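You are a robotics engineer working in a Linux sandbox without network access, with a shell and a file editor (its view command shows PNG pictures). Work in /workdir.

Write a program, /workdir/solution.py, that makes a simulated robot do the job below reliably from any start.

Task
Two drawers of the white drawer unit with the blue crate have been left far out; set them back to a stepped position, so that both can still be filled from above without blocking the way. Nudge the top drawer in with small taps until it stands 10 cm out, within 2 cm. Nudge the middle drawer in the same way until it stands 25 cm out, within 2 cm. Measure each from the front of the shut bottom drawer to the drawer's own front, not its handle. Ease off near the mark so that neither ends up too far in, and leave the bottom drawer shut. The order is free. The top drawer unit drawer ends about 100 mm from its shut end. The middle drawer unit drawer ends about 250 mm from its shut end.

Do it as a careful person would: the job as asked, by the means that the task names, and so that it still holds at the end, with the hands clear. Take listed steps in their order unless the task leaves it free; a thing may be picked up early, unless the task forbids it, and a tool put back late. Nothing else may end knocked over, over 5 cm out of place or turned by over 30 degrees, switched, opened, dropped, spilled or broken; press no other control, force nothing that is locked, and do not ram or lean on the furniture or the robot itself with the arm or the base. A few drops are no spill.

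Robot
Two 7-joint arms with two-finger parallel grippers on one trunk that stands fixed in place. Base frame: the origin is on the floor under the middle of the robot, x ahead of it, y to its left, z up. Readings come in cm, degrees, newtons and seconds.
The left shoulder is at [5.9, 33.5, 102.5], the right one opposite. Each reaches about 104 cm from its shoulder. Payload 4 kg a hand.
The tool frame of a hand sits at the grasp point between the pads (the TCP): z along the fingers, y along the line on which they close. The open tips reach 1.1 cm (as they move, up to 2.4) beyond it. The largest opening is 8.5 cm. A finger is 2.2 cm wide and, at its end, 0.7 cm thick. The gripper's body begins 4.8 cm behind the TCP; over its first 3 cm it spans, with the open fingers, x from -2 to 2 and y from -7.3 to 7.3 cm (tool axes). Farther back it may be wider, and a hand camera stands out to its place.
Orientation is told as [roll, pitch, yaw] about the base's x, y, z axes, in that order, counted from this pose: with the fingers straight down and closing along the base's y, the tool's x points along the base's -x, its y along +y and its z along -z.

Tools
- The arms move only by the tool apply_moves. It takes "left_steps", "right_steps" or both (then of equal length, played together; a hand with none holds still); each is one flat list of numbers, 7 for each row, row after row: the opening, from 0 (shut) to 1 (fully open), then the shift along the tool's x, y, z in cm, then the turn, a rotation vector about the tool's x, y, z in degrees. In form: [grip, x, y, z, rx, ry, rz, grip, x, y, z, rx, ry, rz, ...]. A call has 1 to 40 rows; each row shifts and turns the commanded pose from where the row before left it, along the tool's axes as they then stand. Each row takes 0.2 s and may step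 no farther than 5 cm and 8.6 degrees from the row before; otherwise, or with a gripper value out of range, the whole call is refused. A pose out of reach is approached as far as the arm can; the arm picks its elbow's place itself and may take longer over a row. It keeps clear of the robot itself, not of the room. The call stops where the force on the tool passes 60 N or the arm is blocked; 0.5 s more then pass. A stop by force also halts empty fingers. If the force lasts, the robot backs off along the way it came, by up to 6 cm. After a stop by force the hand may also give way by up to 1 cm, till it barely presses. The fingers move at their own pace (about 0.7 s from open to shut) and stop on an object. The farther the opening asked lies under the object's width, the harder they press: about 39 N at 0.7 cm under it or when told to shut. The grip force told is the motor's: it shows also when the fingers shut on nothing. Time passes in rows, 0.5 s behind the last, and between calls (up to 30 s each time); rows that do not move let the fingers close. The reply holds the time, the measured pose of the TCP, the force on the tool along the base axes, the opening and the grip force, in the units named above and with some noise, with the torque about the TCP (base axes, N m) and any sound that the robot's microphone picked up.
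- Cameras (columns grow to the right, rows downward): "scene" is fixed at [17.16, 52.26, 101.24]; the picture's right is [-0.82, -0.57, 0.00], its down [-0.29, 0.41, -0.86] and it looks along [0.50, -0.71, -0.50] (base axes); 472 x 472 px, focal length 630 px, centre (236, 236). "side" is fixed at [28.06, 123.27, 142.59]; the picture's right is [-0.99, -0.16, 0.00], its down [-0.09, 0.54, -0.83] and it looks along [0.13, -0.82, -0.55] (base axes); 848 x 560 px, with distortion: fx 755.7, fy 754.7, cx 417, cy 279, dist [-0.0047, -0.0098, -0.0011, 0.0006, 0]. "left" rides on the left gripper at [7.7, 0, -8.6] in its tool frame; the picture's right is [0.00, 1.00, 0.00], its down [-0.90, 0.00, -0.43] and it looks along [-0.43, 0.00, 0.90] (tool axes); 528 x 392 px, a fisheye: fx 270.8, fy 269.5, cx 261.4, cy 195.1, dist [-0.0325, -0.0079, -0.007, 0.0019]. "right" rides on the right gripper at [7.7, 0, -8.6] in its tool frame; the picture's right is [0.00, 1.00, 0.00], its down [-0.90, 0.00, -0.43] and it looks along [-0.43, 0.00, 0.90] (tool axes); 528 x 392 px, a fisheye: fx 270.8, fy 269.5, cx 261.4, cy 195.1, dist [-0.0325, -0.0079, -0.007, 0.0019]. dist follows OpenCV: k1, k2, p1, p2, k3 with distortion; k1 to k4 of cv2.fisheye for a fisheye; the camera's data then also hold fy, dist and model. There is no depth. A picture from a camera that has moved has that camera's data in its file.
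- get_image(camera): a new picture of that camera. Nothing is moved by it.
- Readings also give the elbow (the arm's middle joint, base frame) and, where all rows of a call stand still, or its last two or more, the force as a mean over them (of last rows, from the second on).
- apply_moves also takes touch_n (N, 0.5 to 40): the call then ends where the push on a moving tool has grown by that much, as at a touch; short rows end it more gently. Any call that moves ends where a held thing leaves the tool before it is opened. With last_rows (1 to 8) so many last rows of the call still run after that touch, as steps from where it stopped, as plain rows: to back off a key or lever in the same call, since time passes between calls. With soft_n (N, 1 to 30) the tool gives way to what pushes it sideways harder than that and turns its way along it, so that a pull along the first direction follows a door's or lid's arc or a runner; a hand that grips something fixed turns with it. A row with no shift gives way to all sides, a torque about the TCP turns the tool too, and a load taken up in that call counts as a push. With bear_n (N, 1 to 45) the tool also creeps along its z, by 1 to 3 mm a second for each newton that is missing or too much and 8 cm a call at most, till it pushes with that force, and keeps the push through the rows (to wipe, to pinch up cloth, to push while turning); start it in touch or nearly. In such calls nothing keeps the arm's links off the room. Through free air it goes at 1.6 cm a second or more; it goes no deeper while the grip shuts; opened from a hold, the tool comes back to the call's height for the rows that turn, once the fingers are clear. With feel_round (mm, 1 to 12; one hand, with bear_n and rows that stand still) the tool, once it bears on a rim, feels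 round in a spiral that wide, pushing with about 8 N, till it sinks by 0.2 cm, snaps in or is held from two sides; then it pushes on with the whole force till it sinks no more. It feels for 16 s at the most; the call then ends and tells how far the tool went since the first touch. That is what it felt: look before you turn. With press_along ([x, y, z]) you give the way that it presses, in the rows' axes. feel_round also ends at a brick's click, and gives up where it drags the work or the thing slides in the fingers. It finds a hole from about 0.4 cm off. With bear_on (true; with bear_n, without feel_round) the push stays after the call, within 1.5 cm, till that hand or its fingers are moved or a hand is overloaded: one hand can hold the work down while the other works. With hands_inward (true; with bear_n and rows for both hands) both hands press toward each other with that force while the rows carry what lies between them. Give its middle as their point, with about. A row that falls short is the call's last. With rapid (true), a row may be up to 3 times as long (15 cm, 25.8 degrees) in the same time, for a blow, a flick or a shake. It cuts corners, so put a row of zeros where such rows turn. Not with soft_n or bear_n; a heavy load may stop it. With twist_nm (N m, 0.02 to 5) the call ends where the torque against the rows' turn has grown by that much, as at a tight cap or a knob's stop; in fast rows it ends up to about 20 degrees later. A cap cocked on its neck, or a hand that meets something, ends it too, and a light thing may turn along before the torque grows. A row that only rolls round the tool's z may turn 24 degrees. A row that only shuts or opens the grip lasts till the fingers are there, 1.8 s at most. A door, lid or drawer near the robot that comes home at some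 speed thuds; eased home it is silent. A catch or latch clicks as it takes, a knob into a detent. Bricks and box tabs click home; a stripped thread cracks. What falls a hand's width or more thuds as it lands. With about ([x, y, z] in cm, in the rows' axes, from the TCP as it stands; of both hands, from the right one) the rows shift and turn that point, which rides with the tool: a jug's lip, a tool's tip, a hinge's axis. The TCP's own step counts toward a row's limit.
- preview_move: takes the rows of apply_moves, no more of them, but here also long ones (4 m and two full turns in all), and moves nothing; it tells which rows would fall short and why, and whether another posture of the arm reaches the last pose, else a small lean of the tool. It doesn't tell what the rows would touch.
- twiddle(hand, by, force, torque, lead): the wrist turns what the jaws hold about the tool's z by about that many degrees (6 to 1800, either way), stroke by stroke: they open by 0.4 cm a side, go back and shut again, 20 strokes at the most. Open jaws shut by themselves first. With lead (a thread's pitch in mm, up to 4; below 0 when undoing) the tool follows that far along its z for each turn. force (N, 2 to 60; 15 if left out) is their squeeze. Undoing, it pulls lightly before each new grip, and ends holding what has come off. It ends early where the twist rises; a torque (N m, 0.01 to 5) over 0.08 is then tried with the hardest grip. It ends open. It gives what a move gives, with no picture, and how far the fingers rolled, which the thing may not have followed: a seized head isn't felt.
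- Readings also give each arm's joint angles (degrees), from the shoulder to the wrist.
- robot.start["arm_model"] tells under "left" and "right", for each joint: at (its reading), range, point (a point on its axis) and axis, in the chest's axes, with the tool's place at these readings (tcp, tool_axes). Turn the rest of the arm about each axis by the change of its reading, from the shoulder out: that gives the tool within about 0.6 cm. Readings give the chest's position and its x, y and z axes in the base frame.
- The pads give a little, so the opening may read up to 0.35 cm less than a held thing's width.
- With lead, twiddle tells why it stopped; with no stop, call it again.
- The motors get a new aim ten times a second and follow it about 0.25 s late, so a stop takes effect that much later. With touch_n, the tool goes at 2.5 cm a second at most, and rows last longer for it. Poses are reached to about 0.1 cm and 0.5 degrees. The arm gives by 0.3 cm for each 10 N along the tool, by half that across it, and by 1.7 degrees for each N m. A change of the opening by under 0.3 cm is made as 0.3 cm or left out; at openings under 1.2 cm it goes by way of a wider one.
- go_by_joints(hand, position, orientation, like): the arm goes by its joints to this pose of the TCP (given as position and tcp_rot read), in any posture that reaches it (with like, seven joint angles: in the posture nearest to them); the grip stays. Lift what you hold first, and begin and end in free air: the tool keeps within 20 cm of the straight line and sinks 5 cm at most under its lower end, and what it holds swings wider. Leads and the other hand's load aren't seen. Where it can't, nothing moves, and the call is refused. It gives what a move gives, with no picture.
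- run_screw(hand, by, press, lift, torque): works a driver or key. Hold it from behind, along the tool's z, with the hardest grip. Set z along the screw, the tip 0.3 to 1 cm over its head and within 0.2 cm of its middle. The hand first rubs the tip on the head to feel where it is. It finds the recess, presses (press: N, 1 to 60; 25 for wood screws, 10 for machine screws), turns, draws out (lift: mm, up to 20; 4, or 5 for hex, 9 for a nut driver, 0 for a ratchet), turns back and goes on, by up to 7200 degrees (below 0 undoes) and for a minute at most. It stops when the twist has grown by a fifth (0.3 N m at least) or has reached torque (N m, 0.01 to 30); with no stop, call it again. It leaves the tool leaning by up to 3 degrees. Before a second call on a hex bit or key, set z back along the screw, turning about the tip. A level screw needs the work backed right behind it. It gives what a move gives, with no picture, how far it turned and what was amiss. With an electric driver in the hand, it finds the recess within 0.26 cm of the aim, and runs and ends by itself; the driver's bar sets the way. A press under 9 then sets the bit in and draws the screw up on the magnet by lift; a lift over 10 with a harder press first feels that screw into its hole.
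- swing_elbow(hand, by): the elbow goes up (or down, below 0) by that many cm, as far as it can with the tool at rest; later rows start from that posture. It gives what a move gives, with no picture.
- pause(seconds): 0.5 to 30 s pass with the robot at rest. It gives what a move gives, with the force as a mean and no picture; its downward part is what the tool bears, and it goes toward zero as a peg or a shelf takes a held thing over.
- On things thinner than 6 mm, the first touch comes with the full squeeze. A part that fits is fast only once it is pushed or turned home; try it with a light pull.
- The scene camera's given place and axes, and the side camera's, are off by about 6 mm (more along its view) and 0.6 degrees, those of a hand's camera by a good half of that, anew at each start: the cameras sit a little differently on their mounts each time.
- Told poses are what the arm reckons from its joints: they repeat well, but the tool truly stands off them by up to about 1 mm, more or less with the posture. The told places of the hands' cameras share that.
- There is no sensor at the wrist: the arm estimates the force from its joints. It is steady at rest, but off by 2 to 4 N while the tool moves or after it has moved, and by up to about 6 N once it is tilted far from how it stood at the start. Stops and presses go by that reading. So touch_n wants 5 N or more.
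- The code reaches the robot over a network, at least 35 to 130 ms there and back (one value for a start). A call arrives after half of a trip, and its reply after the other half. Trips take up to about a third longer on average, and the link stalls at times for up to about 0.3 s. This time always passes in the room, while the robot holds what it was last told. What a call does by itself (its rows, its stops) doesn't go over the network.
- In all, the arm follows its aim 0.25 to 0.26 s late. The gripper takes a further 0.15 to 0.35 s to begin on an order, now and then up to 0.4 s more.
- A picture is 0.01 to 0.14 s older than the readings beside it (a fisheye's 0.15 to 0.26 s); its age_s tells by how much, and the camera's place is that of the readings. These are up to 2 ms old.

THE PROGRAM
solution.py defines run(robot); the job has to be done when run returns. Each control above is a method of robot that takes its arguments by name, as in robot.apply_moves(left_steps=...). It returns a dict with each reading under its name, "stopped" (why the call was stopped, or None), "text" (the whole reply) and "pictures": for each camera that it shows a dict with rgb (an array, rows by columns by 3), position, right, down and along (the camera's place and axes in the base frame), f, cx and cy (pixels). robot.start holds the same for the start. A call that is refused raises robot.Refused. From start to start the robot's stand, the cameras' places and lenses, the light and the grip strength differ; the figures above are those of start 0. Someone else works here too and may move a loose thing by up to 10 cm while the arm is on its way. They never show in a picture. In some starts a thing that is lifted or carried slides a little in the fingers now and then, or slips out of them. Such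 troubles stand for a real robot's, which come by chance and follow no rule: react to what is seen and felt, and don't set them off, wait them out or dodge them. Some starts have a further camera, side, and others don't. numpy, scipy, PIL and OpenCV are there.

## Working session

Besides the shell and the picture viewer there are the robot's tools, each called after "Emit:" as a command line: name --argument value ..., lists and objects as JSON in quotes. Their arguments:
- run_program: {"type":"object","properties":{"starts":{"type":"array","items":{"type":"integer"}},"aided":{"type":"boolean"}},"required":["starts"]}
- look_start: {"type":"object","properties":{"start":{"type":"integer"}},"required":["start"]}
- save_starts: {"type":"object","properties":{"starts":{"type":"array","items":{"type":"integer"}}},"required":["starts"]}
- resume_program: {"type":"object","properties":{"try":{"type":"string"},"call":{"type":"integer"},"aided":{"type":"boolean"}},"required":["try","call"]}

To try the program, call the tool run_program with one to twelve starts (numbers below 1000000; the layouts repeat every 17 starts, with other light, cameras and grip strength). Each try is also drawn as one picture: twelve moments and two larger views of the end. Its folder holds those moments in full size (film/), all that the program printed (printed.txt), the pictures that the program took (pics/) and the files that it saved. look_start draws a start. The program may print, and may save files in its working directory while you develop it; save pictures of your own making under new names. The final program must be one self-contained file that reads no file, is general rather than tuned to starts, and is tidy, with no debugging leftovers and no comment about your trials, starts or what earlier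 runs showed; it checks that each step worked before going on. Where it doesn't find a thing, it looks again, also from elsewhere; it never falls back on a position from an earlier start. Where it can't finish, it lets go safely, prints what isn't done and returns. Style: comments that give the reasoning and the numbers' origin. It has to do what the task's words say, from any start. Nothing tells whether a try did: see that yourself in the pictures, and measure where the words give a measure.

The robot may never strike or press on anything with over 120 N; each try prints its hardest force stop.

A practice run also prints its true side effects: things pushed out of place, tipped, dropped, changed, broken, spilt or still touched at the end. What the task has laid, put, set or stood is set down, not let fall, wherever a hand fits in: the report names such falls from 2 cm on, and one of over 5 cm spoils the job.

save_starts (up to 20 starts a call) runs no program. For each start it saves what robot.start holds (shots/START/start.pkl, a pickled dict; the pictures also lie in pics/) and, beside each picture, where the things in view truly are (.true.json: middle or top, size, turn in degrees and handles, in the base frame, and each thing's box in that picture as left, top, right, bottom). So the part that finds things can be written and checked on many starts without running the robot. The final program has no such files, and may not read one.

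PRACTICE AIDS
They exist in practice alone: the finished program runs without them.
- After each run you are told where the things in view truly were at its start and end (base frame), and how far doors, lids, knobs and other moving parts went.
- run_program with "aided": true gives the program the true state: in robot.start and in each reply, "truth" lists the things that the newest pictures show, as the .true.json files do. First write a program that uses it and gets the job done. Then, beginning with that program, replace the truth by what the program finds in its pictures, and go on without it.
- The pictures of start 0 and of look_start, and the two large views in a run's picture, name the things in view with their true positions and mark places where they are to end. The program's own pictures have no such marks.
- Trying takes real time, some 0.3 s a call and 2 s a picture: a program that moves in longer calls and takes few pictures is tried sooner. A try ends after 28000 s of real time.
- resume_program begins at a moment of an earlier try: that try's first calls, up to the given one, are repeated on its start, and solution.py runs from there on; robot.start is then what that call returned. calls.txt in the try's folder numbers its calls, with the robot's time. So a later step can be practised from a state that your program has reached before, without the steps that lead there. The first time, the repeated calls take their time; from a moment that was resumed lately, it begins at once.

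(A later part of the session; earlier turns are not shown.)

Emit:
run_program --starts '[1]' --aided true

```text
start 1: the program ran to its end; ended at 115 s after 98 calls; force stops 0; side effects: none; picture: runs/009_start1/film.png
truly, at the start (base frame, cm): top drawer unit drawer middle [79.2, -12.8, 50.3], slid to 30.0 (shut 0.0, open 45.5); middle drawer unit drawer middle [71.9, -5.4, 34.8], slid to 40.0 (shut 0.0, open 45.5); sticky notes middle [85.1, -17.7, 49.5], turned -100.0 degrees
truly, at the end (base frame, cm): top drawer unit drawer middle [93.4, -26.9, 50.3], slid to 9.96 (shut 0.0, open 45.5); middle drawer unit drawer middle [82.5, -16.0, 34.8], slid to 24.99 (shut 0.0, open 45.5)
truly, parts that move: top drawer unit drawer slides from 0 (shut) to 455 (open) mm: 300 at the start, 99.6 to 300 on the way, 99.6 at the end; middle drawer unit drawer slides from 0 (shut) to 455 (open) mm: 400 at the start, 249.9 to 400 on the way, 249.9 at the end
, 38.75, None, None]
DBG left 74.2 0.11 [37.4, 102.6, 28.7, 95.1, 21.5, -69.5, 152.2] [38.9, 8.6, 93.01]
DBG middle 2 1.5 37.47 [9.96, 37.43, None, None]
DBG left 76.8 0.2 [37.6, 102.2, 28.1, 92.9, 21.7, -66.9, 151.8] [38.89, 8.5, 93.3]
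DBG middle 3 1.5 36.09 [9.96, 36.06, None, None]
DBG left 78.8 0.12 [37.9, 101.5, 28.3, 91.4, 22.2, -64.9, 150.6] [38.92, 8.2, 93.8]
DBG middle 4 1.5 34.77 [9.96, 34.74, None, None]
DBG left 80.7 0.07 [38.3, 101.4, 28.4, 89.4, 22.5, -62.8, 149.4] [38.69, 7.99, 93.91]
DBG middle 5 1.5 33.5 [9.96, 33.47, None, None]
DBG left 82.7 0.12 [38.3, 100.9, 27.7, 87.5, 22.4, -60.4, 149.5] [38.7, 7.92, 94.2]
DBG middle 6 1.5 32.15 [9.96, 32.1, None, None]
DBG left 84.6 0.05 [38.2, 100.6, 27.8, 85.2, 23.7, -58.2, 147.8] [38.8, 7.91, 94.41]
DBG middle 7 1.5 30.76 [9.96, 30.72, None, None]
DBG left 86.5 0.07 [38.5, 100.4, 27.9, 83.0, 24.3, -56.0, 146.4] [38.71, 7.8, 94.61]
DBG middle 8 1.5 29.45 [9.96, 29.4, None, None]
DBG left 88.6 0.15 [38.8, 100.5, 28.1, 81.2, 24.2, -54.2, 145.6] [38.62, 7.61, 94.51]
DBG middle 9 1.5 28.17 [9.96, 28.17, None, None]
DBG left 90.8 0.08 [38.1, 100.3, 27.5, 79.1, 25.7, -52.7, 145.1] [38.89, 7.9, 94.61]
DBG middle 10 1.09 27.22 [9.96, 27.18, None, None]
DBG left 93.1 0.02 [38.7, 100.2, 27.6, 78.3, 25.4, -51.1, 144.4] [38.6, 7.61, 94.69]
DBG middle 11 0.77 26.61 [9.96, 26.59, None, None]
DBG left 95.9 0.06 [38.6, 100.4, 27.7, 77.5, 25.6, -51.1, 143.8] [38.71, 7.71, 94.6]
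DBG middle 12 0.57 26.29 [9.96, 26.27, None, None]
DBG left 98.8 0.07 [38.6, 100.3, 27.9, 77.1, 26.1, -50.5, 143.1] [38.7, 7.69, 94.7]
DBG middle 13 0.5 26.0 [9.96, 25.98, None, None]
DBG left 101.7 0.05 [38.3, 100.2, 27.3, 76.5, 26.3, -49.7, 143.5] [38.78, 7.9, 94.71]
DBG middle 14 0.5 25.75 [9.96, 25.73, None, None]
DBG left 104.8 0.05 [38.5, 100.1, 27.6, 76.0, 27.1, -49.0, 143.0] [38.79, 7.69, 94.82]
DBG middle 15 0.5 25.36 [9.96, 25.34, None, None]
DBG left 107.8 0.05 [38.7, 100.5, 27.7, 75.4, 26.1, -49.0, 142.9] [38.6, 7.6, 94.59]
DBG middle 16 0.5 25.01 [9.96, 24.99, None, None]
middle drawer: 16 taps, now 25.1 cm out
DBG left 110.7 0.14 [41.1, 67.9, 33.1, 108.1, 42.1, -54.1, 140.5] [35.89, 7.79, 117.98]
DBG roll right 0
DBG right 111.6 0.09 [19.5, 28.4, 10.3, 132.4, 50.4, -9.9, 134.9] [25.11, -26.8, 139.39]
DBG roll left 0
DBG left 113.2 0.08 [35.9, 69.4, 35.5, 127.4, 40.1, -73.3, 155.5] [38.42, 10.29, 116.89]
DBG [ 85.5  -19.89 134.91   9.96  24.95  -0.16]
Done: top drawer 10.1 cm out, middle drawer 25.1 cm out, bottom drawer shut.
```

```bash
cd /workdir; cat runs/009_start1/printed.txt
```

```text
DBG roll right 0
DBG right 7.1 0.09 [16.7, 28.3, 7.3, 131.6, 52.0, -8.4, 133.9] [25.31, -27.81, 139.51]
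DBG roll left 0
DBG left 10.1 0.05 [29.5, 65.8, 26.4, 126.9, 39.1, -66.6, 162.9] [39.8, 14.63, 119.5]
DBG [ 8.5510e+01 -1.9920e+01  1.3475e+02  2.9990e+01  3.9940e+01 -1.1000e-01]
DBG roll left 0
DBG left 14.1 0.14 [32.6, 63.2, 24.4, 116.7, 40.6, -54.6, 154.1] [38.0, 13.19, 121.19]
DBG left 17.2 0.17 [33.1, 82.6, 21.6, 101.0, 31.3, -56.9, 156.0] [41.3, 10.69, 107.71]
DBG left 19.3 0.06 [34.2, 82.2, 21.4, 97.5, 31.4, -52.5, 153.6] [40.8, 10.0, 107.91]
DBG top 1 1.5 28.67 [28.69, 40.0, None, None, None]
DBG left 21.4 0.06 [34.5, 82.3, 21.3, 95.0, 32.0, -50.3, 152.0] [40.71, 9.8, 107.89]
DBG top 2 1.5 27.26 [27.27, 40.0, None, None, None]
DBG left 23.5 0.06 [34.0, 82.3, 20.2, 92.3, 33.2, -47.8, 151.4] [40.89, 10.19, 107.91]
DBG top 3 1.5 25.9 [25.91, 40.0, None, None, None]
DBG left 25.6 0.08 [34.2, 82.5, 19.9, 90.0, 33.6, -45.8, 149.7] [40.8, 9.99, 107.81]
DBG top 4 1.5 24.68 [24.69, 40.0, None, None, None]
DBG left 28.3 0.15 [34.4, 82.7, 19.9, 87.5, 35.1, -43.7, 148.1] [40.81, 9.89, 107.6]
DBG top 5 1.5 23.31 [23.33, 40.0, None, None, None]
DBG left 30.2 0.13 [34.5, 82.9, 19.7, 85.0, 35.8, -42.1, 146.6] [40.8, 9.8, 107.49]
DBG top 6 1.5 21.94 [21.96, 40.0, None, None, None]
DBG left 32.1 0.14 [34.5, 83.2, 18.6, 82.5, 36.0, -39.0, 146.1] [40.79, 9.79, 107.31]
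DBG top 7 1.5 20.72 [20.75, 40.0, None, None, None]
DBG left 34.2 0.08 [33.9, 83.3, 17.9, 79.5, 38.6, -36.6, 143.6] [40.99, 10.11, 107.2]
DBG top 8 1.5 19.28 [19.31, 40.0, None, None, None]
DBG left 36.3 0.06 [33.6, 83.9, 17.3, 76.3, 40.9, -34.5, 141.5] [41.2, 10.3, 106.81]
DBG top 9 1.5 18.01 [18.03, 40.0, None, None, None]
DBG left 38.2 0.04 [33.5, 84.4, 16.7, 73.5, 42.8, -32.4, 139.3] [41.2, 10.3, 106.4]
DBG top 10 1.5 16.67 [16.71, 40.0, None, None, None]
DBG left 40.2 0.02 [33.9, 85.1, 16.7, 70.7, 43.2, -30.5, 137.8] [41.12, 10.09, 105.92]
DBG top 11 1.5 15.25 [15.27, 40.0, None, None, None]
DBG left 42.1 0.06 [32.4, 85.5, 14.0, 67.0, 47.5, -27.1, 135.4] [41.71, 10.99, 105.59]
DBG top 12 1.5 14.02 [14.04, 40.0, None, None, None, None]
DBG left 44.1 0.09 [32.1, 86.2, 13.0, 64.2, 50.2, -25.2, 133.0] [41.91, 11.19, 105.09]
DBG top 13 1.37 12.83 [12.84, 40.0, None, None, None, None]
DBG left 46.5 0.06 [31.3, 86.8, 10.9, 62.0, 50.9, -23.2, 134.0] [42.19, 11.68, 104.69]
DBG top 14 0.98 11.88 [11.9, 40.0, None, None, None, None]
DBG left 49.0 0.15 [29.9, 87.1, 8.4, 59.6, 56.5, -21.0, 130.8] [42.72, 12.51, 104.49]
DBG top 15 0.66 11.38 [11.4, 40.0, None, None, None, None]
DBG left 52.0 0.09 [30.1, 87.3, 8.3, 59.2, 56.0, -20.4, 130.7] [42.6, 12.4, 104.32]
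DBG top 16 0.5 11.05 [11.08, 40.0, None, None, None, None]
DBG left 54.9 0.05 [29.6, 87.6, 6.8, 58.2, 55.6, -19.3, 132.5] [42.82, 12.7, 104.11]
DBG top 17 0.5 10.61 [10.64, 40.0, None, None, None, None]
DBG left 57.9 0.03 [27.9, 87.9, 3.0, 56.7, 59.9, -16.7, 131.5] [43.39, 13.77, 104.01]
DBG top 18 0.5 10.29 [10.33, 40.0, None, None, None, None]
DBG left 60.8 0.03 [27.8, 88.2, 2.7, 55.6, 61.8, -16.1, 129.7] [43.48, 13.9, 103.81]
DBG top 19 0.5 9.93 [9.96, 40.0, None, None, None, None]
top drawer: 19 taps, now 10.0 cm out
DBG left 63.1 0.1 [27.7, 69.5, 4.4, 77.1, 58.2, -19.5, 134.3] [41.19, 15.2, 117.1]
DBG roll left 0
DBG left 66.0 0.06 [30.0, 67.1, 31.7, 131.9, 41.6, -74.3, 163.0] [39.97, 14.1, 118.49]
DBG left 70.2 0.05 [36.0, 104.2, 28.5, 99.5, 20.9, -75.5, 155.2] [39.3, 9.48, 91.9]
DBG left 72.2 0.07 [37.0, 103.2, 28.5, 96.6, 21.1, -71.6, 153.4] [38.99, 8.91, 92.59]
DBG middle 1 1.5 38.79 [9.96, 38.75, None, None]
DBG left 74.2 0.11 [37.4, 102.6, 28.7, 95.1, 21.5, -69.5, 152.2] [38.9, 8.6, 93.01]
DBG middle 2 1.5 37.47 [9.96, 37.43, None, None]
DBG left 76.8 0.2 [37.6, 102.2, 28.1, 92.9, 21.7, -66.9, 151.8] [38.89, 8.5, 93.3]
DBG middle 3 1.5 36.09 [9.96, 36.06, None, None]
DBG left 78.8 0.12 [37.9, 101.5, 28.3, 91.4, 22.2, -64.9, 150.6] [38.92, 8.2, 93.8]
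DBG middle 4 1.5 34.77 [9.96, 34.74, None, None]
DBG left 80.7 0.07 [38.3, 101.4, 28.4, 89.4, 22.5, -62.8, 149.4] [38.69, 7.99, 93.91]
DBG middle 5 1.5 33.5 [9.96, 33.47, None, None]
DBG left 82.7 0.12 [38.3, 100.9, 27.7, 87.5, 22.4, -60.4, 149.5] [38.7, 7.92, 94.2]
DBG middle 6 1.5 32.15 [9.96, 32.1, None, None]
DBG left 84.6 0.05 [38.2, 100.6, 27.8, 85.2, 23.7, -58.2, 147.8] [38.8, 7.91, 94.41]
DBG middle 7 1.5 30.76 [9.96, 30.72, None, None]
DBG left 86.5 0.07 [38.5, 100.4, 27.9, 83.0, 24.3, -56.0, 146.4] [38.71, 7.8, 94.61]
DBG middle 8 1.5 29.45 [9.96, 29.4, None, None]
DBG left 88.6 0.15 [38.8, 100.5, 28.1, 81.2, 24.2, -54.2, 145.6] [38.62, 7.61, 94.51]
DBG middle 9 1.5 28.17 [9.96, 28.17, None, None]
DBG left 90.8 0.08 [38.1, 100.3, 27.5, 79.1, 25.7, -52.7, 145.1] [38.89, 7.9, 94.61]
DBG middle 10 1.09 27.22 [9.96, 27.18, None, None]
DBG left 93.1 0.02 [38.7, 100.2, 27.6, 78.3, 25.4, -51.1, 144.4] [38.6, 7.61, 94.69]
DBG middle 11 0.77 26.61 [9.96, 26.59, None, None]
DBG left 95.9 0.06 [38.6, 100.4, 27.7, 77.5, 25.6, -51.1, 143.8] [38.71, 7.71, 94.6]
DBG middle 12 0.57 26.29 [9.96, 26.27, None, None]
DBG left 98.8 0.07 [38.6, 100.3, 27.9, 77.1, 26.1, -50.5, 143.1] [38.7, 7.69, 94.7]
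DBG middle 13 0.5 26.0 [9.96, 25.98, None, None]
DBG left 101.7 0.05 [38.3, 100.2, 27.3, 76.5, 26.3, -49.7, 143.5] [38.78, 7.9, 94.71]
DBG middle 14 0.5 25.75 [9.96, 25.73, None, None]
DBG left 104.8 0.05 [38.5, 100.1, 27.6, 76.0, 27.1, -49.0, 143.0] [38.79, 7.69, 94.82]
DBG middle 15 0.5 25.36 [9.96, 25.34, None, None]
DBG left 107.8 0.05 [38.7, 100.5, 27.7, 75.4, 26.1, -49.0, 142.9] [38.6, 7.6, 94.59]
DBG middle 16 0.5 25.01 [9.96, 24.99, None, None]
middle drawer: 16 taps, now 25.1 cm out
DBG left 110.7 0.14 [41.1, 67.9, 33.1, 108.1, 42.1, -54.1, 140.5] [35.89, 7.79, 117.98]
DBG roll right 0
DBG right 111.6 0.09 [19.5, 28.4, 10.3, 132.4, 50.4, -9.9, 134.9] [25.11, -26.8, 139.39]
DBG roll left 0
DBG left 113.2 0.08 [35.9, 69.4, 35.5, 127.4, 40.1, -73.3, 155.5] [38.42, 10.29, 116.89]
DBG [ 85.5  -19.89 134.91   9.96  24.95  -0.16]
Done: top drawer 10.1 cm out, middle drawer 25.1 cm out, bottom drawer shut.
```

View /workdir/runs/009_start1/film.png

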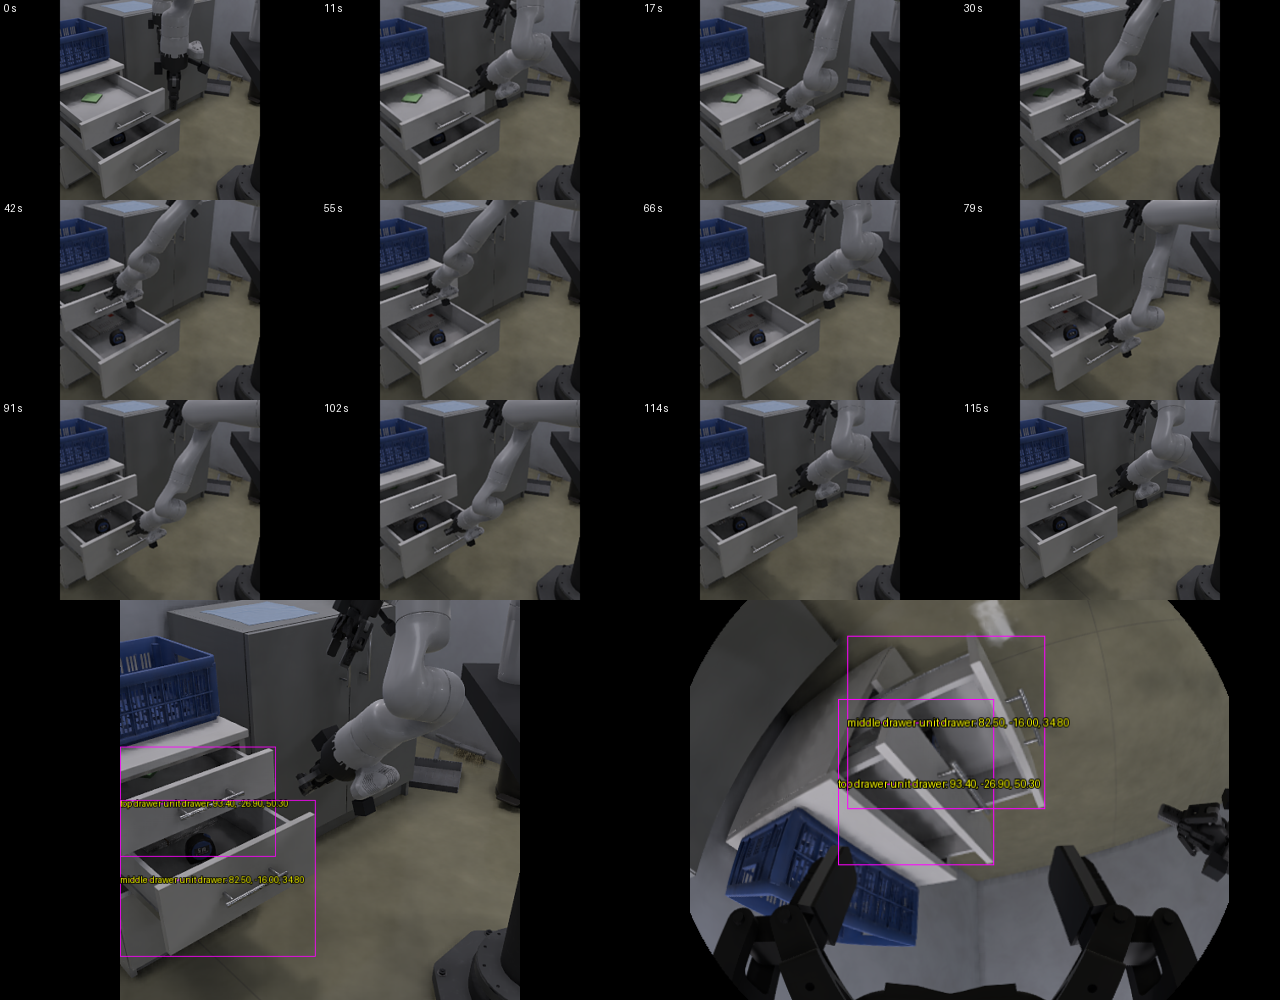

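Emit:
run_program --starts '[0,2,12,16,13,8]' --aided true

```text
start 0: the program ran to its end; ended at 93 s after 80 calls; force stops 0; side effects: none; picture: runs/010_start0/film.png
truly, at the start (base frame, cm): top drawer unit drawer middle [75.7, -16.3, 50.3], slid to 30.0 (shut 0.0, open 45.5); middle drawer unit drawer middle [68.4, -9.0, 34.8], slid to 40.0 (shut 0.0, open 45.5); sticky notes middle [81.6, -21.3, 49.5], turned -100.0 degrees
truly, at the end (base frame, cm): top drawer unit drawer middle [90.2, -30.8, 50.3], slid to 9.53 (shut 0.0, open 45.5); middle drawer unit drawer middle [79.1, -19.7, 34.8], slid to 24.84 (shut 0.0, open 45.5)
truly, parts that move: top drawer unit drawer slides from 0 (shut) to 455 (open) mm: 300 at the start, 95.3 to 300 on the way, 95.3 at the end; middle drawer unit drawer slides from 0 (shut) to 455 (open) mm: 400 at the start, 248.4 to 400 on the way, 248.4 at the end
.2, 14.6, 61.0, 48.1, -21.7, 129.5] [39.71, 7.91, 104.4]
DBG top 14 0.5 10.27 [10.28, 40.0, None, None, None, None]
DBG left 51.6 0.13 [36.3, 87.8, 12.0, 58.7, 50.5, -19.4, 129.1] [40.21, 8.49, 103.98]
DBG top 15 0.5 9.51 [9.53, 40.0, None, None, None, None]
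top drawer: 15 taps, now 9.6 cm out
DBG left 53.9 0.17 [37.4, 69.2, 13.4, 80.0, 50.7, -22.9, 131.5] [37.6, 9.48, 117.29]
DBG roll left 0
DBG left 56.8 0.09 [40.0, 69.4, 34.1, 135.9, 34.9, -78.1, 159.4] [36.7, 8.1, 116.89]
DBG left 60.3 0.09 [43.9, 105.3, 27.3, 102.1, 14.3, -76.3, 153.1] [35.59, 5.31, 91.1]
DBG left 62.3 0.14 [44.3, 103.3, 27.2, 99.4, 15.3, -71.5, 152.0] [35.67, 4.9, 92.5]
DBG middle 1 1.5 38.2 [9.53, 38.26, None, None]
DBG left 64.4 0.05 [44.8, 102.8, 27.4, 97.1, 15.6, -68.7, 150.8] [35.49, 4.59, 92.81]
DBG middle 2 1.5 36.47 [9.53, 36.51, None, None]
DBG left 66.5 0.14 [45.0, 102.2, 27.8, 94.6, 16.3, -65.8, 149.4] [35.51, 4.39, 93.3]
DBG middle 3 1.5 34.85 [9.53, 34.89, None, None]
DBG left 68.8 0.14 [45.1, 101.7, 27.2, 92.4, 16.2, -63.0, 149.0] [35.52, 4.29, 93.71]
DBG middle 4 1.5 33.3 [9.53, 33.33, None, None]
DBG left 70.9 0.09 [45.1, 101.1, 27.7, 90.0, 17.7, -60.5, 147.7] [35.61, 4.19, 94.11]
DBG middle 5 1.5 31.72 [9.53, 31.74, None, None]
DBG left 72.8 0.09 [45.0, 100.7, 27.2, 87.6, 17.3, -57.6, 147.7] [35.59, 4.2, 94.39]
DBG middle 6 1.5 30.04 [9.53, 30.06, None, None]
DBG left 75.0 0.08 [44.8, 100.5, 27.3, 84.7, 18.7, -54.9, 145.9] [35.7, 4.32, 94.49]
DBG middle 7 1.5 28.29 [9.53, 28.32, None, None]
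DBG left 77.3 0.07 [44.7, 100.3, 27.6, 82.2, 20.0, -52.8, 144.6] [35.8, 4.41, 94.6]
DBG middle 8 1.14 27.0 [9.53, 27.01, None, None]
DBG left 79.8 0.02 [45.1, 100.5, 27.8, 80.8, 19.6, -51.2, 144.0] [35.6, 4.09, 94.51]
DBG middle 9 0.72 26.18 [9.53, 26.22, None, None]
DBG left 83.0 0.12 [44.7, 100.1, 27.2, 79.5, 20.3, -49.6, 144.1] [35.81, 4.29, 94.8]
DBG middle 10 0.5 25.47 [9.53, 25.51, None, None]
DBG left 86.2 0.07 [44.6, 100.1, 27.4, 78.4, 20.9, -48.6, 143.2] [35.91, 4.39, 94.8]
DBG middle 11 0.5 24.81 [9.53, 24.84, None, None]
middle drawer: 11 taps, now 25.0 cm out
DBG left 89.3 0.12 [46.7, 67.2, 32.6, 111.1, 37.3, -53.0, 140.7] [33.1, 5.11, 118.5]
DBG roll right 0
DBG right 90.2 0.03 [22.9, 27.4, 22.8, 138.5, 60.0, -18.9, 131.3] [24.2, -25.89, 139.71]
DBG roll left 0
DBG left 91.9 0.09 [42.8, 69.9, 34.6, 131.0, 34.2, -74.0, 154.4] [35.5, 6.49, 116.58]
DBG [ 82.52 -23.31 134.94   9.5   24.78  -0.14]
Done: top drawer 9.6 cm out, middle drawer 24.9 cm out, bottom drawer shut.

start 2: the program ran to its end; ended at 96 s after 82 calls; force stops 0; side effects: none; picture: runs/010_start2/film.png
truly, at the start (base frame, cm): top drawer unit drawer middle [75.7, -9.2, 50.3], slid to 30.0 (shut 0.0, open 45.5); middle drawer unit drawer middle [68.4, -1.9, 34.8], slid to 40.0 (shut 0.0, open 45.5); sticky notes middle [81.6, -14.2, 49.5], turned -100.0 degrees
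truly, at the end (base frame, cm): top drawer unit drawer middle [89.8, -23.4, 50.3], slid to 10.05 (shut 0.0, open 45.5); middle drawer unit drawer middle [79.1, -12.7, 34.8], slid to 24.77 (shut 0.0, open 45.5)
truly, parts that move: top drawer unit drawer slides from 0 (shut) to 455 (open) mm: 300 at the start, 100.5 to 300 on the way, 100.5 at the end; middle drawer unit drawer slides from 0 (shut) to 455 (open) mm: 400 at the start, 247.7 to 400 on the way, 247.7 at the end
[40.22, 8.71, 105.0]
DBG top 15 0.5 10.02 [10.05, 40.0, None, None, None, None]
top drawer: 15 taps, now 10.0 cm out
DBG left 53.5 0.06 [37.3, 68.6, 23.8, 88.9, 50.7, -36.8, 130.7] [37.58, 9.7, 117.61]
DBG roll left 0
DBG left 56.1 0.06 [29.5, 72.8, 39.7, 137.8, 45.2, -87.6, 164.7] [41.39, 13.8, 114.58]
DBG left 59.8 0.18 [35.9, 108.3, 31.1, 104.2, 19.6, -84.3, 155.7] [38.59, 10.12, 88.99]
DBG left 61.9 0.07 [37.5, 106.4, 30.7, 102.1, 19.3, -79.7, 153.7] [38.31, 8.99, 90.31]
DBG middle 1 1.5 38.32 [10.05, 38.34, None, None]
DBG left 64.0 0.08 [38.0, 105.6, 31.0, 100.2, 19.8, -77.5, 152.5] [38.2, 8.6, 90.82]
DBG middle 2 1.5 36.74 [10.05, 36.76, None, None]
DBG left 66.0 0.04 [38.1, 104.7, 30.5, 98.1, 20.2, -74.5, 151.6] [38.4, 8.41, 91.5]
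DBG middle 3 1.5 35.15 [10.05, 35.17, None, None]
DBG left 68.1 0.07 [38.7, 104.0, 30.7, 96.3, 20.6, -72.4, 150.6] [38.22, 7.97, 92.0]
DBG middle 4 1.5 33.63 [10.05, 33.65, None, None]
DBG left 70.2 0.06 [39.3, 103.4, 30.7, 94.4, 20.7, -69.6, 149.3] [38.01, 7.62, 92.42]
DBG middle 5 1.5 32.04 [10.05, 32.03, None, None]
DBG left 72.4 0.11 [39.6, 103.0, 30.9, 92.2, 21.1, -67.2, 148.0] [37.91, 7.41, 92.7]
DBG middle 6 1.5 30.5 [10.05, 30.5, None, None]
DBG left 74.5 0.07 [39.7, 102.3, 30.4, 89.9, 21.7, -64.3, 147.3] [38.0, 7.29, 93.21]
DBG middle 7 1.5 28.75 [10.05, 28.75, None, None]
DBG left 76.7 0.11 [39.8, 102.0, 30.7, 87.8, 22.7, -62.4, 146.1] [38.0, 7.2, 93.39]
DBG middle 8 1.26 27.41 [10.05, 27.43, None, None]
DBG left 79.2 0.09 [40.1, 101.9, 30.7, 86.2, 22.6, -60.7, 145.1] [37.89, 7.02, 93.51]
DBG middle 9 0.81 26.41 [10.05, 26.41, None, None]
DBG left 82.3 0.04 [40.2, 101.8, 30.9, 85.2, 22.8, -59.7, 144.5] [37.8, 6.9, 93.6]
DBG middle 10 0.5 25.86 [10.05, 25.87, None, None]
DBG left 85.9 0.12 [40.2, 101.6, 30.5, 84.7, 22.8, -58.5, 144.9] [37.8, 6.9, 93.68]
DBG middle 11 0.5 25.36 [10.05, 25.38, None, None]
DBG left 89.7 0.09 [40.1, 101.4, 30.5, 83.6, 23.5, -57.8, 143.8] [37.9, 7.01, 93.8]
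DBG middle 12 0.5 24.74 [10.05, 24.77, None, None]
middle drawer: 12 taps, now 24.8 cm out
DBG left 92.6 0.14 [42.6, 69.5, 38.7, 116.0, 41.5, -64.1, 141.9] [35.6, 6.7, 116.8]
DBG roll right 0
DBG right 93.4 0.08 [36.8, 28.1, 22.0, 136.2, 47.9, -12.7, 129.4] [22.4, -21.5, 139.48]
DBG roll left 0
DBG left 95.0 0.06 [34.6, 73.5, 40.5, 133.7, 42.0, -84.2, 158.3] [39.7, 10.6, 114.01]
DBG [ 8.2180e+01 -1.6460e+01  1.3477e+02  1.0070e+01  2.4790e+01 -3.0000e-02]
Done: top drawer 10.1 cm out, middle drawer 24.8 cm out, bottom drawer shut.

start 12: the program ran to its end; ended at 94 s after 84 calls; force stops 0; side effects: none; picture: runs/010_start12/film.png
truly, at the start (base frame, cm): top drawer unit drawer middle [75.7, -16.3, 50.3], slid to 30.0 (shut 0.0, open 45.5); middle drawer unit drawer middle [68.4, -9.0, 34.8], slid to 40.0 (shut 0.0, open 45.5); sticky notes middle [81.6, -21.3, 49.5], turned -100.0 degrees; returns crate middle [100.4, -41.0, 68.5], turned -135.0 degrees
truly, at the end (base frame, cm): top drawer unit drawer middle [89.8, -30.4, 50.3], slid to 10.11 (shut 0.0, open 45.5); middle drawer unit drawer middle [78.8, -19.4, 34.8], slid to 25.21 (shut 0.0, open 45.5)
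truly, parts that move: top drawer unit drawer slides from 0 (shut) to 455 (open) mm: 300 at the start, 101.1 to 300 on the way, 101.1 at the end; middle drawer unit drawer slides from 0 (shut) to 455 (open) mm: 400 at the start, 252.1 to 400 on the way, 252.1 at the end
 [40.1, 8.4, 104.38]
DBG top 16 0.5 10.09 [10.11, 40.0, None, None, None, None]
top drawer: 16 taps, now 10.2 cm out
DBG left 55.4 0.13 [37.5, 69.0, 13.9, 81.3, 49.2, -24.0, 132.9] [37.6, 9.52, 117.4]
DBG roll left 0
DBG left 58.0 0.1 [39.1, 69.1, 33.5, 136.4, 35.0, -78.3, 160.5] [37.0, 8.61, 117.22]
DBG left 61.4 0.17 [43.4, 105.1, 26.8, 102.4, 14.8, -76.3, 153.6] [35.9, 5.61, 91.19]
DBG left 63.6 0.11 [43.9, 103.3, 26.7, 99.6, 15.3, -71.6, 152.8] [35.89, 5.1, 92.5]
DBG middle 1 1.5 38.52 [10.11, 38.55, None, None]
DBG left 65.5 0.11 [44.2, 102.9, 27.0, 97.8, 15.7, -69.4, 151.8] [35.79, 4.89, 92.79]
DBG middle 2 1.5 37.11 [10.11, 37.14, None, None]
DBG left 67.4 0.08 [44.1, 102.1, 26.6, 96.0, 16.1, -67.0, 151.5] [35.88, 4.88, 93.39]
DBG middle 3 1.5 35.72 [10.11, 35.74, None, None]
DBG left 69.5 0.08 [44.4, 101.6, 26.9, 93.8, 16.7, -64.4, 150.2] [35.89, 4.7, 93.79]
DBG middle 4 1.5 34.18 [10.11, 34.2, None, None]
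DBG left 71.3 0.03 [44.5, 101.4, 27.1, 91.5, 17.0, -62.4, 149.1] [35.81, 4.5, 93.91]
DBG middle 5 1.5 32.71 [10.11, 32.72, None, None]
DBG left 73.2 0.12 [44.2, 100.8, 26.8, 89.4, 17.9, -59.7, 148.6] [36.02, 4.59, 94.29]
DBG middle 6 1.5 31.28 [10.11, 31.3, None, None]
DBG left 75.1 0.09 [44.5, 100.6, 27.0, 86.8, 18.4, -57.1, 147.3] [35.9, 4.49, 94.42]
DBG middle 7 1.5 29.72 [10.11, 29.73, None, None]
DBG left 77.0 0.05 [44.6, 100.3, 27.3, 84.4, 19.2, -54.6, 146.0] [35.91, 4.43, 94.61]
DBG middle 8 1.5 28.14 [10.11, 28.18, None, None]
DBG left 79.3 0.04 [44.3, 100.2, 26.9, 82.3, 19.8, -52.4, 145.5] [36.0, 4.5, 94.81]
DBG middle 9 1.07 27.02 [10.11, 27.02, None, None]
DBG left 81.8 0.11 [44.8, 100.2, 27.3, 81.3, 19.7, -51.1, 145.0] [35.8, 4.3, 94.81]
DBG middle 10 0.7 26.31 [10.11, 26.32, None, None]
DBG left 84.9 0.1 [43.9, 100.0, 26.6, 80.0, 20.7, -50.4, 144.8] [36.2, 4.71, 94.9]
DBG middle 11 0.5 25.73 [10.11, 25.75, None, None]
DBG left 88.1 0.12 [44.2, 100.0, 26.8, 79.3, 20.4, -49.4, 144.2] [36.1, 4.61, 94.91]
DBG middle 12 0.5 25.18 [10.11, 25.21, None, None]
middle drawer: 12 taps, now 25.2 cm out
DBG left 91.0 0.05 [46.8, 67.3, 32.4, 112.1, 36.2, -53.6, 141.7] [33.11, 5.09, 118.39]
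DBG roll right 0
DBG right 91.8 0.04 [43.8, 34.2, 51.9, 139.2, -105.6, 33.9, -64.6] [23.91, -16.89, 137.0]
DBG roll left 0
DBG left 93.2 0.07 [42.5, 69.8, 34.6, 131.2, 34.4, -74.1, 154.9] [35.6, 6.71, 116.69]
DBG [ 8.2530e+01 -2.3080e+01  1.3486e+02  1.0120e+01  2.5210e+01 -7.0000e-02]
Done: top drawer 10.2 cm out, middle drawer 25.3 cm out, bottom drawer shut.

start 16: the program ran to its end; ended at 95 s after 80 calls; force stops 0; side effects: none; picture: runs/010_start16/film.png
truly, at the start (base frame, cm): top drawer unit drawer middle [75.7, -9.2, 50.3], slid to 30.0 (shut 0.0, open 45.5); middle drawer unit drawer middle [68.4, -1.9, 34.8], slid to 40.0 (shut 0.0, open 45.5); sticky notes middle [81.6, -14.2, 49.5], turned -100.0 degrees
truly, at the end (base frame, cm): top drawer unit drawer middle [90.1, -23.6, 50.3], slid to 9.71 (shut 0.0, open 45.5); middle drawer unit drawer middle [78.9, -12.4, 34.8], slid to 25.1 (shut 0.0, open 45.5)
truly, parts that move: top drawer unit drawer slides from 0 (shut) to 455 (open) mm: 300 at the start, 97.1 to 300 on the way, 97.1 at the end; middle drawer unit drawer slides from 0 (shut) to 455 (open) mm: 400 at the start, 251 to 400 on the way, 251 at the end
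1, 106.32]
DBG top 14 0.5 10.38 [10.39, 40.0, None, None, None, None]
DBG left 52.6 0.14 [31.8, 85.3, 13.5, 68.7, -134.7, 28.2, -41.2] [41.91, 11.3, 105.79]
DBG top 15 0.5 9.7 [9.71, 40.0, None, None, None, None]
top drawer: 15 taps, now 9.8 cm out
DBG left 54.9 0.13 [31.9, 67.3, 14.4, 88.0, -130.9, 30.6, -41.1] [39.28, 12.91, 118.61]
DBG roll left 0
DBG left 57.7 0.05 [20.3, 67.3, 26.9, 137.6, -136.6, 77.7, -5.1] [42.7, 20.11, 118.41]
DBG left 62.0 0.09 [20.7, 102.1, 16.7, 104.1, -153.0, 75.8, -4.4] [44.59, 18.99, 93.53]
DBG left 64.9 0.11 [22.2, 100.7, 16.1, 101.3, -153.4, 71.5, -6.6] [44.5, 17.89, 94.49]
DBG middle 1 1.5 38.41 [9.71, 38.39, None, None]
DBG left 67.0 0.1 [22.8, 99.6, 15.1, 99.9, -153.6, 68.8, -7.0] [44.39, 17.48, 95.3]
DBG middle 2 1.5 36.78 [9.71, 36.76, None, None]
DBG left 69.1 0.06 [24.0, 99.3, 15.3, 97.8, -154.0, 66.6, -8.8] [44.11, 16.62, 95.5]
DBG middle 3 1.5 35.24 [9.71, 35.23, None, None]
DBG left 71.1 0.07 [24.5, 98.7, 14.5, 96.2, -154.6, 64.5, -8.8] [44.01, 16.19, 95.89]
DBG middle 4 1.5 33.7 [9.71, 33.67, None, None]
DBG left 73.2 0.08 [24.4, 98.1, 13.8, 93.8, -153.7, 61.4, -10.0] [44.09, 16.31, 96.4]
DBG middle 5 1.5 32.15 [9.71, 32.12, None, None]
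DBG left 75.1 0.09 [25.4, 97.7, 13.8, 92.0, -153.8, 59.3, -11.5] [43.91, 15.58, 96.71]
DBG middle 6 1.5 30.62 [9.71, 30.57, None, None]
DBG left 77.2 0.11 [25.8, 97.5, 13.2, 89.7, -154.2, 56.8, -11.7] [43.78, 15.3, 96.81]
DBG middle 7 1.5 29.04 [9.71, 29.01, None, None]
DBG left 79.3 0.08 [26.4, 97.2, 13.2, 87.5, -153.5, 54.4, -13.8] [43.6, 14.91, 97.0]
DBG middle 8 1.39 27.53 [9.71, 27.48, None, None]
DBG left 81.8 0.1 [26.9, 97.0, 12.8, 86.2, -153.9, 52.7, -13.8] [43.5, 14.6, 97.19]
DBG middle 9 0.89 26.52 [9.71, 26.5, None, None]
DBG left 84.7 0.03 [26.7, 97.0, 12.4, 85.0, -153.6, 51.5, -13.9] [43.5, 14.72, 97.31]
DBG middle 10 0.55 25.74 [9.71, 25.74, None, None]
DBG left 87.8 0.09 [26.8, 97.0, 12.7, 83.6, -152.4, 50.5, -15.6] [43.5, 14.61, 97.21]
DBG middle 11 0.5 25.1 [9.71, 25.1, None, None]
middle drawer: 11 taps, now 25.2 cm out
DBG left 90.9 0.09 [26.1, 62.9, 15.7, 115.9, -141.8, 50.8, -17.6] [40.0, 17.0, 121.5]
DBG roll right 0
DBG right 91.7 0.09 [35.7, 28.1, 21.3, 136.5, 46.6, -13.2, 131.2] [22.61, -21.8, 139.49]
DBG roll left 0
DBG left 93.3 0.02 [18.8, 65.8, 19.7, 133.2, -140.4, 69.7, -4.4] [42.62, 21.07, 119.51]
DBG [ 8.2370e+01 -1.6440e+01  1.3488e+02  9.7000e+00  2.5050e+01 -1.3000e-01]
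Done: top drawer 9.8 cm out, middle drawer 25.2 cm out, bottom drawer shut.

start 13: the program ran to its end; ended at 96 s after 84 calls; force stops 0; side effects: none; picture: runs/010_start13/film.png
truly, at the start (base frame, cm): top drawer unit drawer middle [79.2, -12.8, 50.3], slid to 30.0 (shut 0.0, open 45.5); middle drawer unit drawer middle [71.9, -5.4, 34.8], slid to 40.0 (shut 0.0, open 45.5); sticky notes middle [85.1, -17.7, 49.5], turned -100.0 degrees
truly, at the end (base frame, cm): top drawer unit drawer middle [93.5, -27.0, 50.3], slid to 9.84 (shut 0.0, open 45.5); middle drawer unit drawer middle [82.6, -16.2, 34.8], slid to 24.82 (shut 0.0, open 45.5)
truly, parts that move: top drawer unit drawer slides from 0 (shut) to 455 (open) mm: 300 at the start, 98.4 to 300 on the way, 98.4 at the end; middle drawer unit drawer slides from 0 (shut) to 455 (open) mm: 400 at the start, 248.2 to 400 on the way, 248.2 at the end
.5, 7.9, 55.0, -116.1, 18.6, -57.1] [42.8, 12.61, 103.49]
DBG top 16 0.5 9.84 [9.84, 40.0, None, None, None, None]
top drawer: 16 taps, now 9.9 cm out
DBG left 54.3 0.09 [29.4, 69.9, 7.9, 76.3, -119.1, 21.1, -51.1] [40.73, 14.09, 116.8]
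DBG roll left 0
DBG left 57.1 0.1 [24.5, 64.8, 24.4, 131.5, -139.6, 69.4, -11.1] [41.01, 17.7, 120.19]
DBG left 60.6 0.11 [25.0, 100.2, 16.9, 98.8, -154.6, 69.2, -9.9] [43.7, 16.0, 94.8]
DBG left 62.8 0.05 [25.8, 98.7, 15.9, 95.9, -154.4, 64.3, -11.2] [43.71, 15.39, 95.88]
DBG middle 1 1.5 38.46 [9.84, 38.41, None, None]
DBG left 64.9 0.14 [26.4, 98.3, 15.7, 93.9, -154.5, 62.3, -12.4] [43.49, 15.0, 96.19]
DBG middle 2 1.5 36.82 [9.84, 36.77, None, None]
DBG left 67.0 0.05 [27.3, 98.2, 15.7, 91.5, -154.5, 59.9, -13.9] [43.2, 14.41, 96.3]
DBG middle 3 1.5 35.28 [9.84, 35.23, None, None]
DBG left 68.9 0.12 [27.5, 97.7, 15.0, 89.5, -154.2, 57.3, -14.5] [43.21, 14.31, 96.71]
DBG middle 4 1.5 33.77 [9.84, 33.72, None, None]
DBG left 71.0 0.13 [28.3, 97.5, 15.1, 87.0, -154.3, 54.6, -15.7] [42.99, 13.7, 96.8]
DBG middle 5 1.5 32.05 [9.84, 32.0, None, None]
DBG left 73.1 0.04 [28.1, 97.2, 14.2, 84.4, -153.2, 51.7, -17.0] [43.1, 13.79, 97.1]
DBG middle 6 1.5 30.51 [9.84, 30.45, None, None]
DBG left 75.2 0.09 [28.7, 97.2, 14.3, 82.0, -152.7, 49.4, -18.7] [42.9, 13.52, 97.1]
DBG middle 7 1.5 29.05 [9.84, 28.99, None, None]
DBG left 77.3 0.07 [28.7, 97.1, 13.6, 79.6, -152.1, 47.0, -19.4] [42.91, 13.4, 97.1]
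DBG middle 8 1.36 27.48 [9.84, 27.46, None, None]
DBG left 80.0 0.07 [29.4, 97.6, 14.1, 77.7, -152.5, 46.1, -20.2] [42.61, 12.99, 96.79]
DBG middle 9 0.84 26.62 [9.84, 26.57, None, None]
DBG left 83.0 0.06 [28.9, 97.2, 13.4, 76.6, -150.8, 44.3, -21.2] [42.8, 13.3, 97.1]
DBG middle 10 0.55 26.0 [9.84, 25.95, None, None]
DBG left 86.2 0.09 [29.2, 97.4, 13.2, 75.6, -151.4, 43.3, -20.8] [42.69, 13.11, 96.91]
DBG middle 11 0.5 25.44 [9.84, 25.4, None, None]
DBG left 89.4 0.05 [29.5, 97.6, 13.7, 74.5, -150.9, 43.2, -22.5] [42.6, 13.0, 96.81]
DBG middle 12 0.5 24.87 [9.84, 24.82, None, None]
middle drawer: 12 taps, now 24.9 cm out
DBG left 92.5 0.12 [28.7, 63.6, 14.7, 107.5, -141.3, 43.7, -23.3] [39.4, 15.39, 120.98]
DBG roll right 0
DBG right 93.3 0.09 [16.0, 28.4, 6.2, 131.4, 48.7, -8.0, 137.2] [25.5, -28.0, 139.4]
DBG roll left 0
DBG left 95.0 0.09 [23.3, 64.3, 18.7, 126.6, -142.0, 62.6, -10.7] [41.12, 18.5, 120.6]
DBG [ 85.78 -19.93 134.89   9.86  24.82  -0.  ]
Done: top drawer 9.9 cm out, middle drawer 24.8 cm out, bottom drawer shut.

start 8: the program ran to its end; ended at 83 s after 68 calls; force stops 0; side effects: none; picture: runs/010_start8/film.png
truly, at the start (base frame, cm): top drawer unit drawer middle [75.7, -9.2, 50.3], slid to 30.0 (shut 0.0, open 45.5); middle drawer unit drawer middle [68.4, -1.9, 34.8], slid to 40.0 (shut 0.0, open 45.5); sticky notes middle [81.6, -14.2, 49.5], turned -100.0 degrees; tape measure middle [68.8, -3.8, 34.5], turned -147.0 degrees
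truly, at the end (base frame, cm): top drawer unit drawer middle [89.8, -23.4, 50.3], slid to 10.02 (shut 0.0, open 45.5); middle drawer unit drawer middle [79.4, -12.9, 34.8], slid to 24.38 (shut 0.0, open 45.5)
truly, parts that move: top drawer unit drawer slides from 0 (shut) to 455 (open) mm: 300 at the start, 100.2 to 300 on the way, 100.2 at the end; middle drawer unit drawer slides from 0 (shut) to 455 (open) mm: 400 at the start, 243.8 to 400 on the way, 243.8 at the end
39.7] [40.29, 9.01, 106.51]
DBG top 8 1.5 14.24 [14.23, 40.0, None, None, None]
DBG left 38.6 0.13 [35.3, 84.8, 20.8, 74.6, 41.9, -35.2, 136.5] [40.51, 9.2, 106.01]
DBG top 9 1.45 12.24 [12.23, 40.0, None, None, None, None]
DBG left 41.3 0.1 [35.3, 85.4, 20.3, 71.8, 43.6, -33.2, 134.4] [40.61, 9.21, 105.6]
DBG top 10 0.79 11.0 [10.99, 40.0, None, None, None, None]
DBG left 44.7 0.05 [35.1, 85.9, 20.0, 69.5, 44.8, -31.5, 132.7] [40.7, 9.31, 105.31]
DBG top 11 0.5 10.02 [10.02, 40.0, None, None, None, None]
top drawer: 11 taps, now 10.1 cm out
DBG left 47.0 0.07 [35.2, 68.0, 20.3, 88.5, 49.7, -33.9, 133.8] [38.29, 10.89, 118.1]
DBG roll left 0
DBG left 49.6 0.21 [28.6, 71.0, 37.2, 137.4, 44.1, -84.5, 165.6] [41.4, 14.49, 115.78]
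DBG left 53.4 0.26 [34.7, 107.2, 29.7, 103.8, 20.5, -82.7, 156.7] [39.29, 10.71, 89.68]
DBG left 55.5 0.07 [36.1, 105.5, 29.7, 101.4, 20.2, -78.5, 155.0] [39.01, 9.58, 90.91]
DBG middle 1 1.5 38.01 [10.02, 38.02, None, None]
DBG left 57.7 0.14 [36.5, 104.4, 29.2, 99.3, 20.6, -75.3, 154.3] [39.09, 9.31, 91.71]
DBG middle 2 1.5 36.02 [10.02, 36.03, None, None]
DBG left 59.8 0.08 [37.1, 103.6, 29.2, 96.6, 20.7, -72.3, 152.6] [38.91, 8.9, 92.3]
DBG middle 3 1.5 33.98 [10.02, 34.0, None, None]
DBG left 62.0 0.14 [37.7, 102.9, 29.3, 94.1, 21.3, -68.9, 150.9] [38.8, 8.5, 92.8]
DBG middle 4 1.5 31.98 [10.02, 31.98, None, None]
DBG left 64.1 0.06 [37.8, 101.9, 28.8, 91.4, 21.9, -65.4, 150.0] [38.81, 8.29, 93.51]
DBG middle 5 1.5 29.92 [10.02, 29.91, None, None]
DBG left 66.2 0.07 [38.6, 101.4, 29.1, 88.4, 22.5, -62.0, 148.5] [38.61, 7.8, 93.81]
DBG middle 6 1.5 27.85 [10.02, 27.87, None, None]
DBG left 68.8 0.06 [38.7, 101.2, 29.1, 86.0, 23.1, -59.5, 146.8] [38.61, 7.69, 94.01]
DBG middle 7 0.99 26.37 [10.02, 26.37, None, None]
DBG left 72.1 0.11 [38.5, 100.8, 28.6, 84.4, 23.7, -57.6, 146.5] [38.71, 7.8, 94.28]
DBG middle 8 0.5 25.37 [10.02, 25.38, None, None]
DBG left 75.5 0.08 [38.8, 100.8, 28.6, 83.0, 23.6, -56.1, 145.5] [38.6, 7.59, 94.3]
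DBG middle 9 0.5 24.37 [10.02, 24.38, None, None]
middle drawer: 9 taps, now 24.5 cm out
DBG left 78.6 0.11 [41.2, 68.6, 36.3, 115.5, 40.8, -61.7, 143.3] [36.0, 7.59, 117.49]
DBG roll right 0
DBG right 79.5 0.06 [37.6, 28.7, 25.4, 135.6, 57.4, -15.0, 121.4] [22.61, -20.99, 139.3]
DBG roll left 0
DBG left 81.1 0.04 [33.2, 72.6, 38.3, 133.0, 41.5, -82.6, 159.5] [40.1, 11.51, 114.69]
DBG [ 82.85 -16.45 135.09  10.02  24.36  -0.16]
Done: top drawer 10.2 cm out, middle drawer 24.5 cm out, bottom drawer shut.
```

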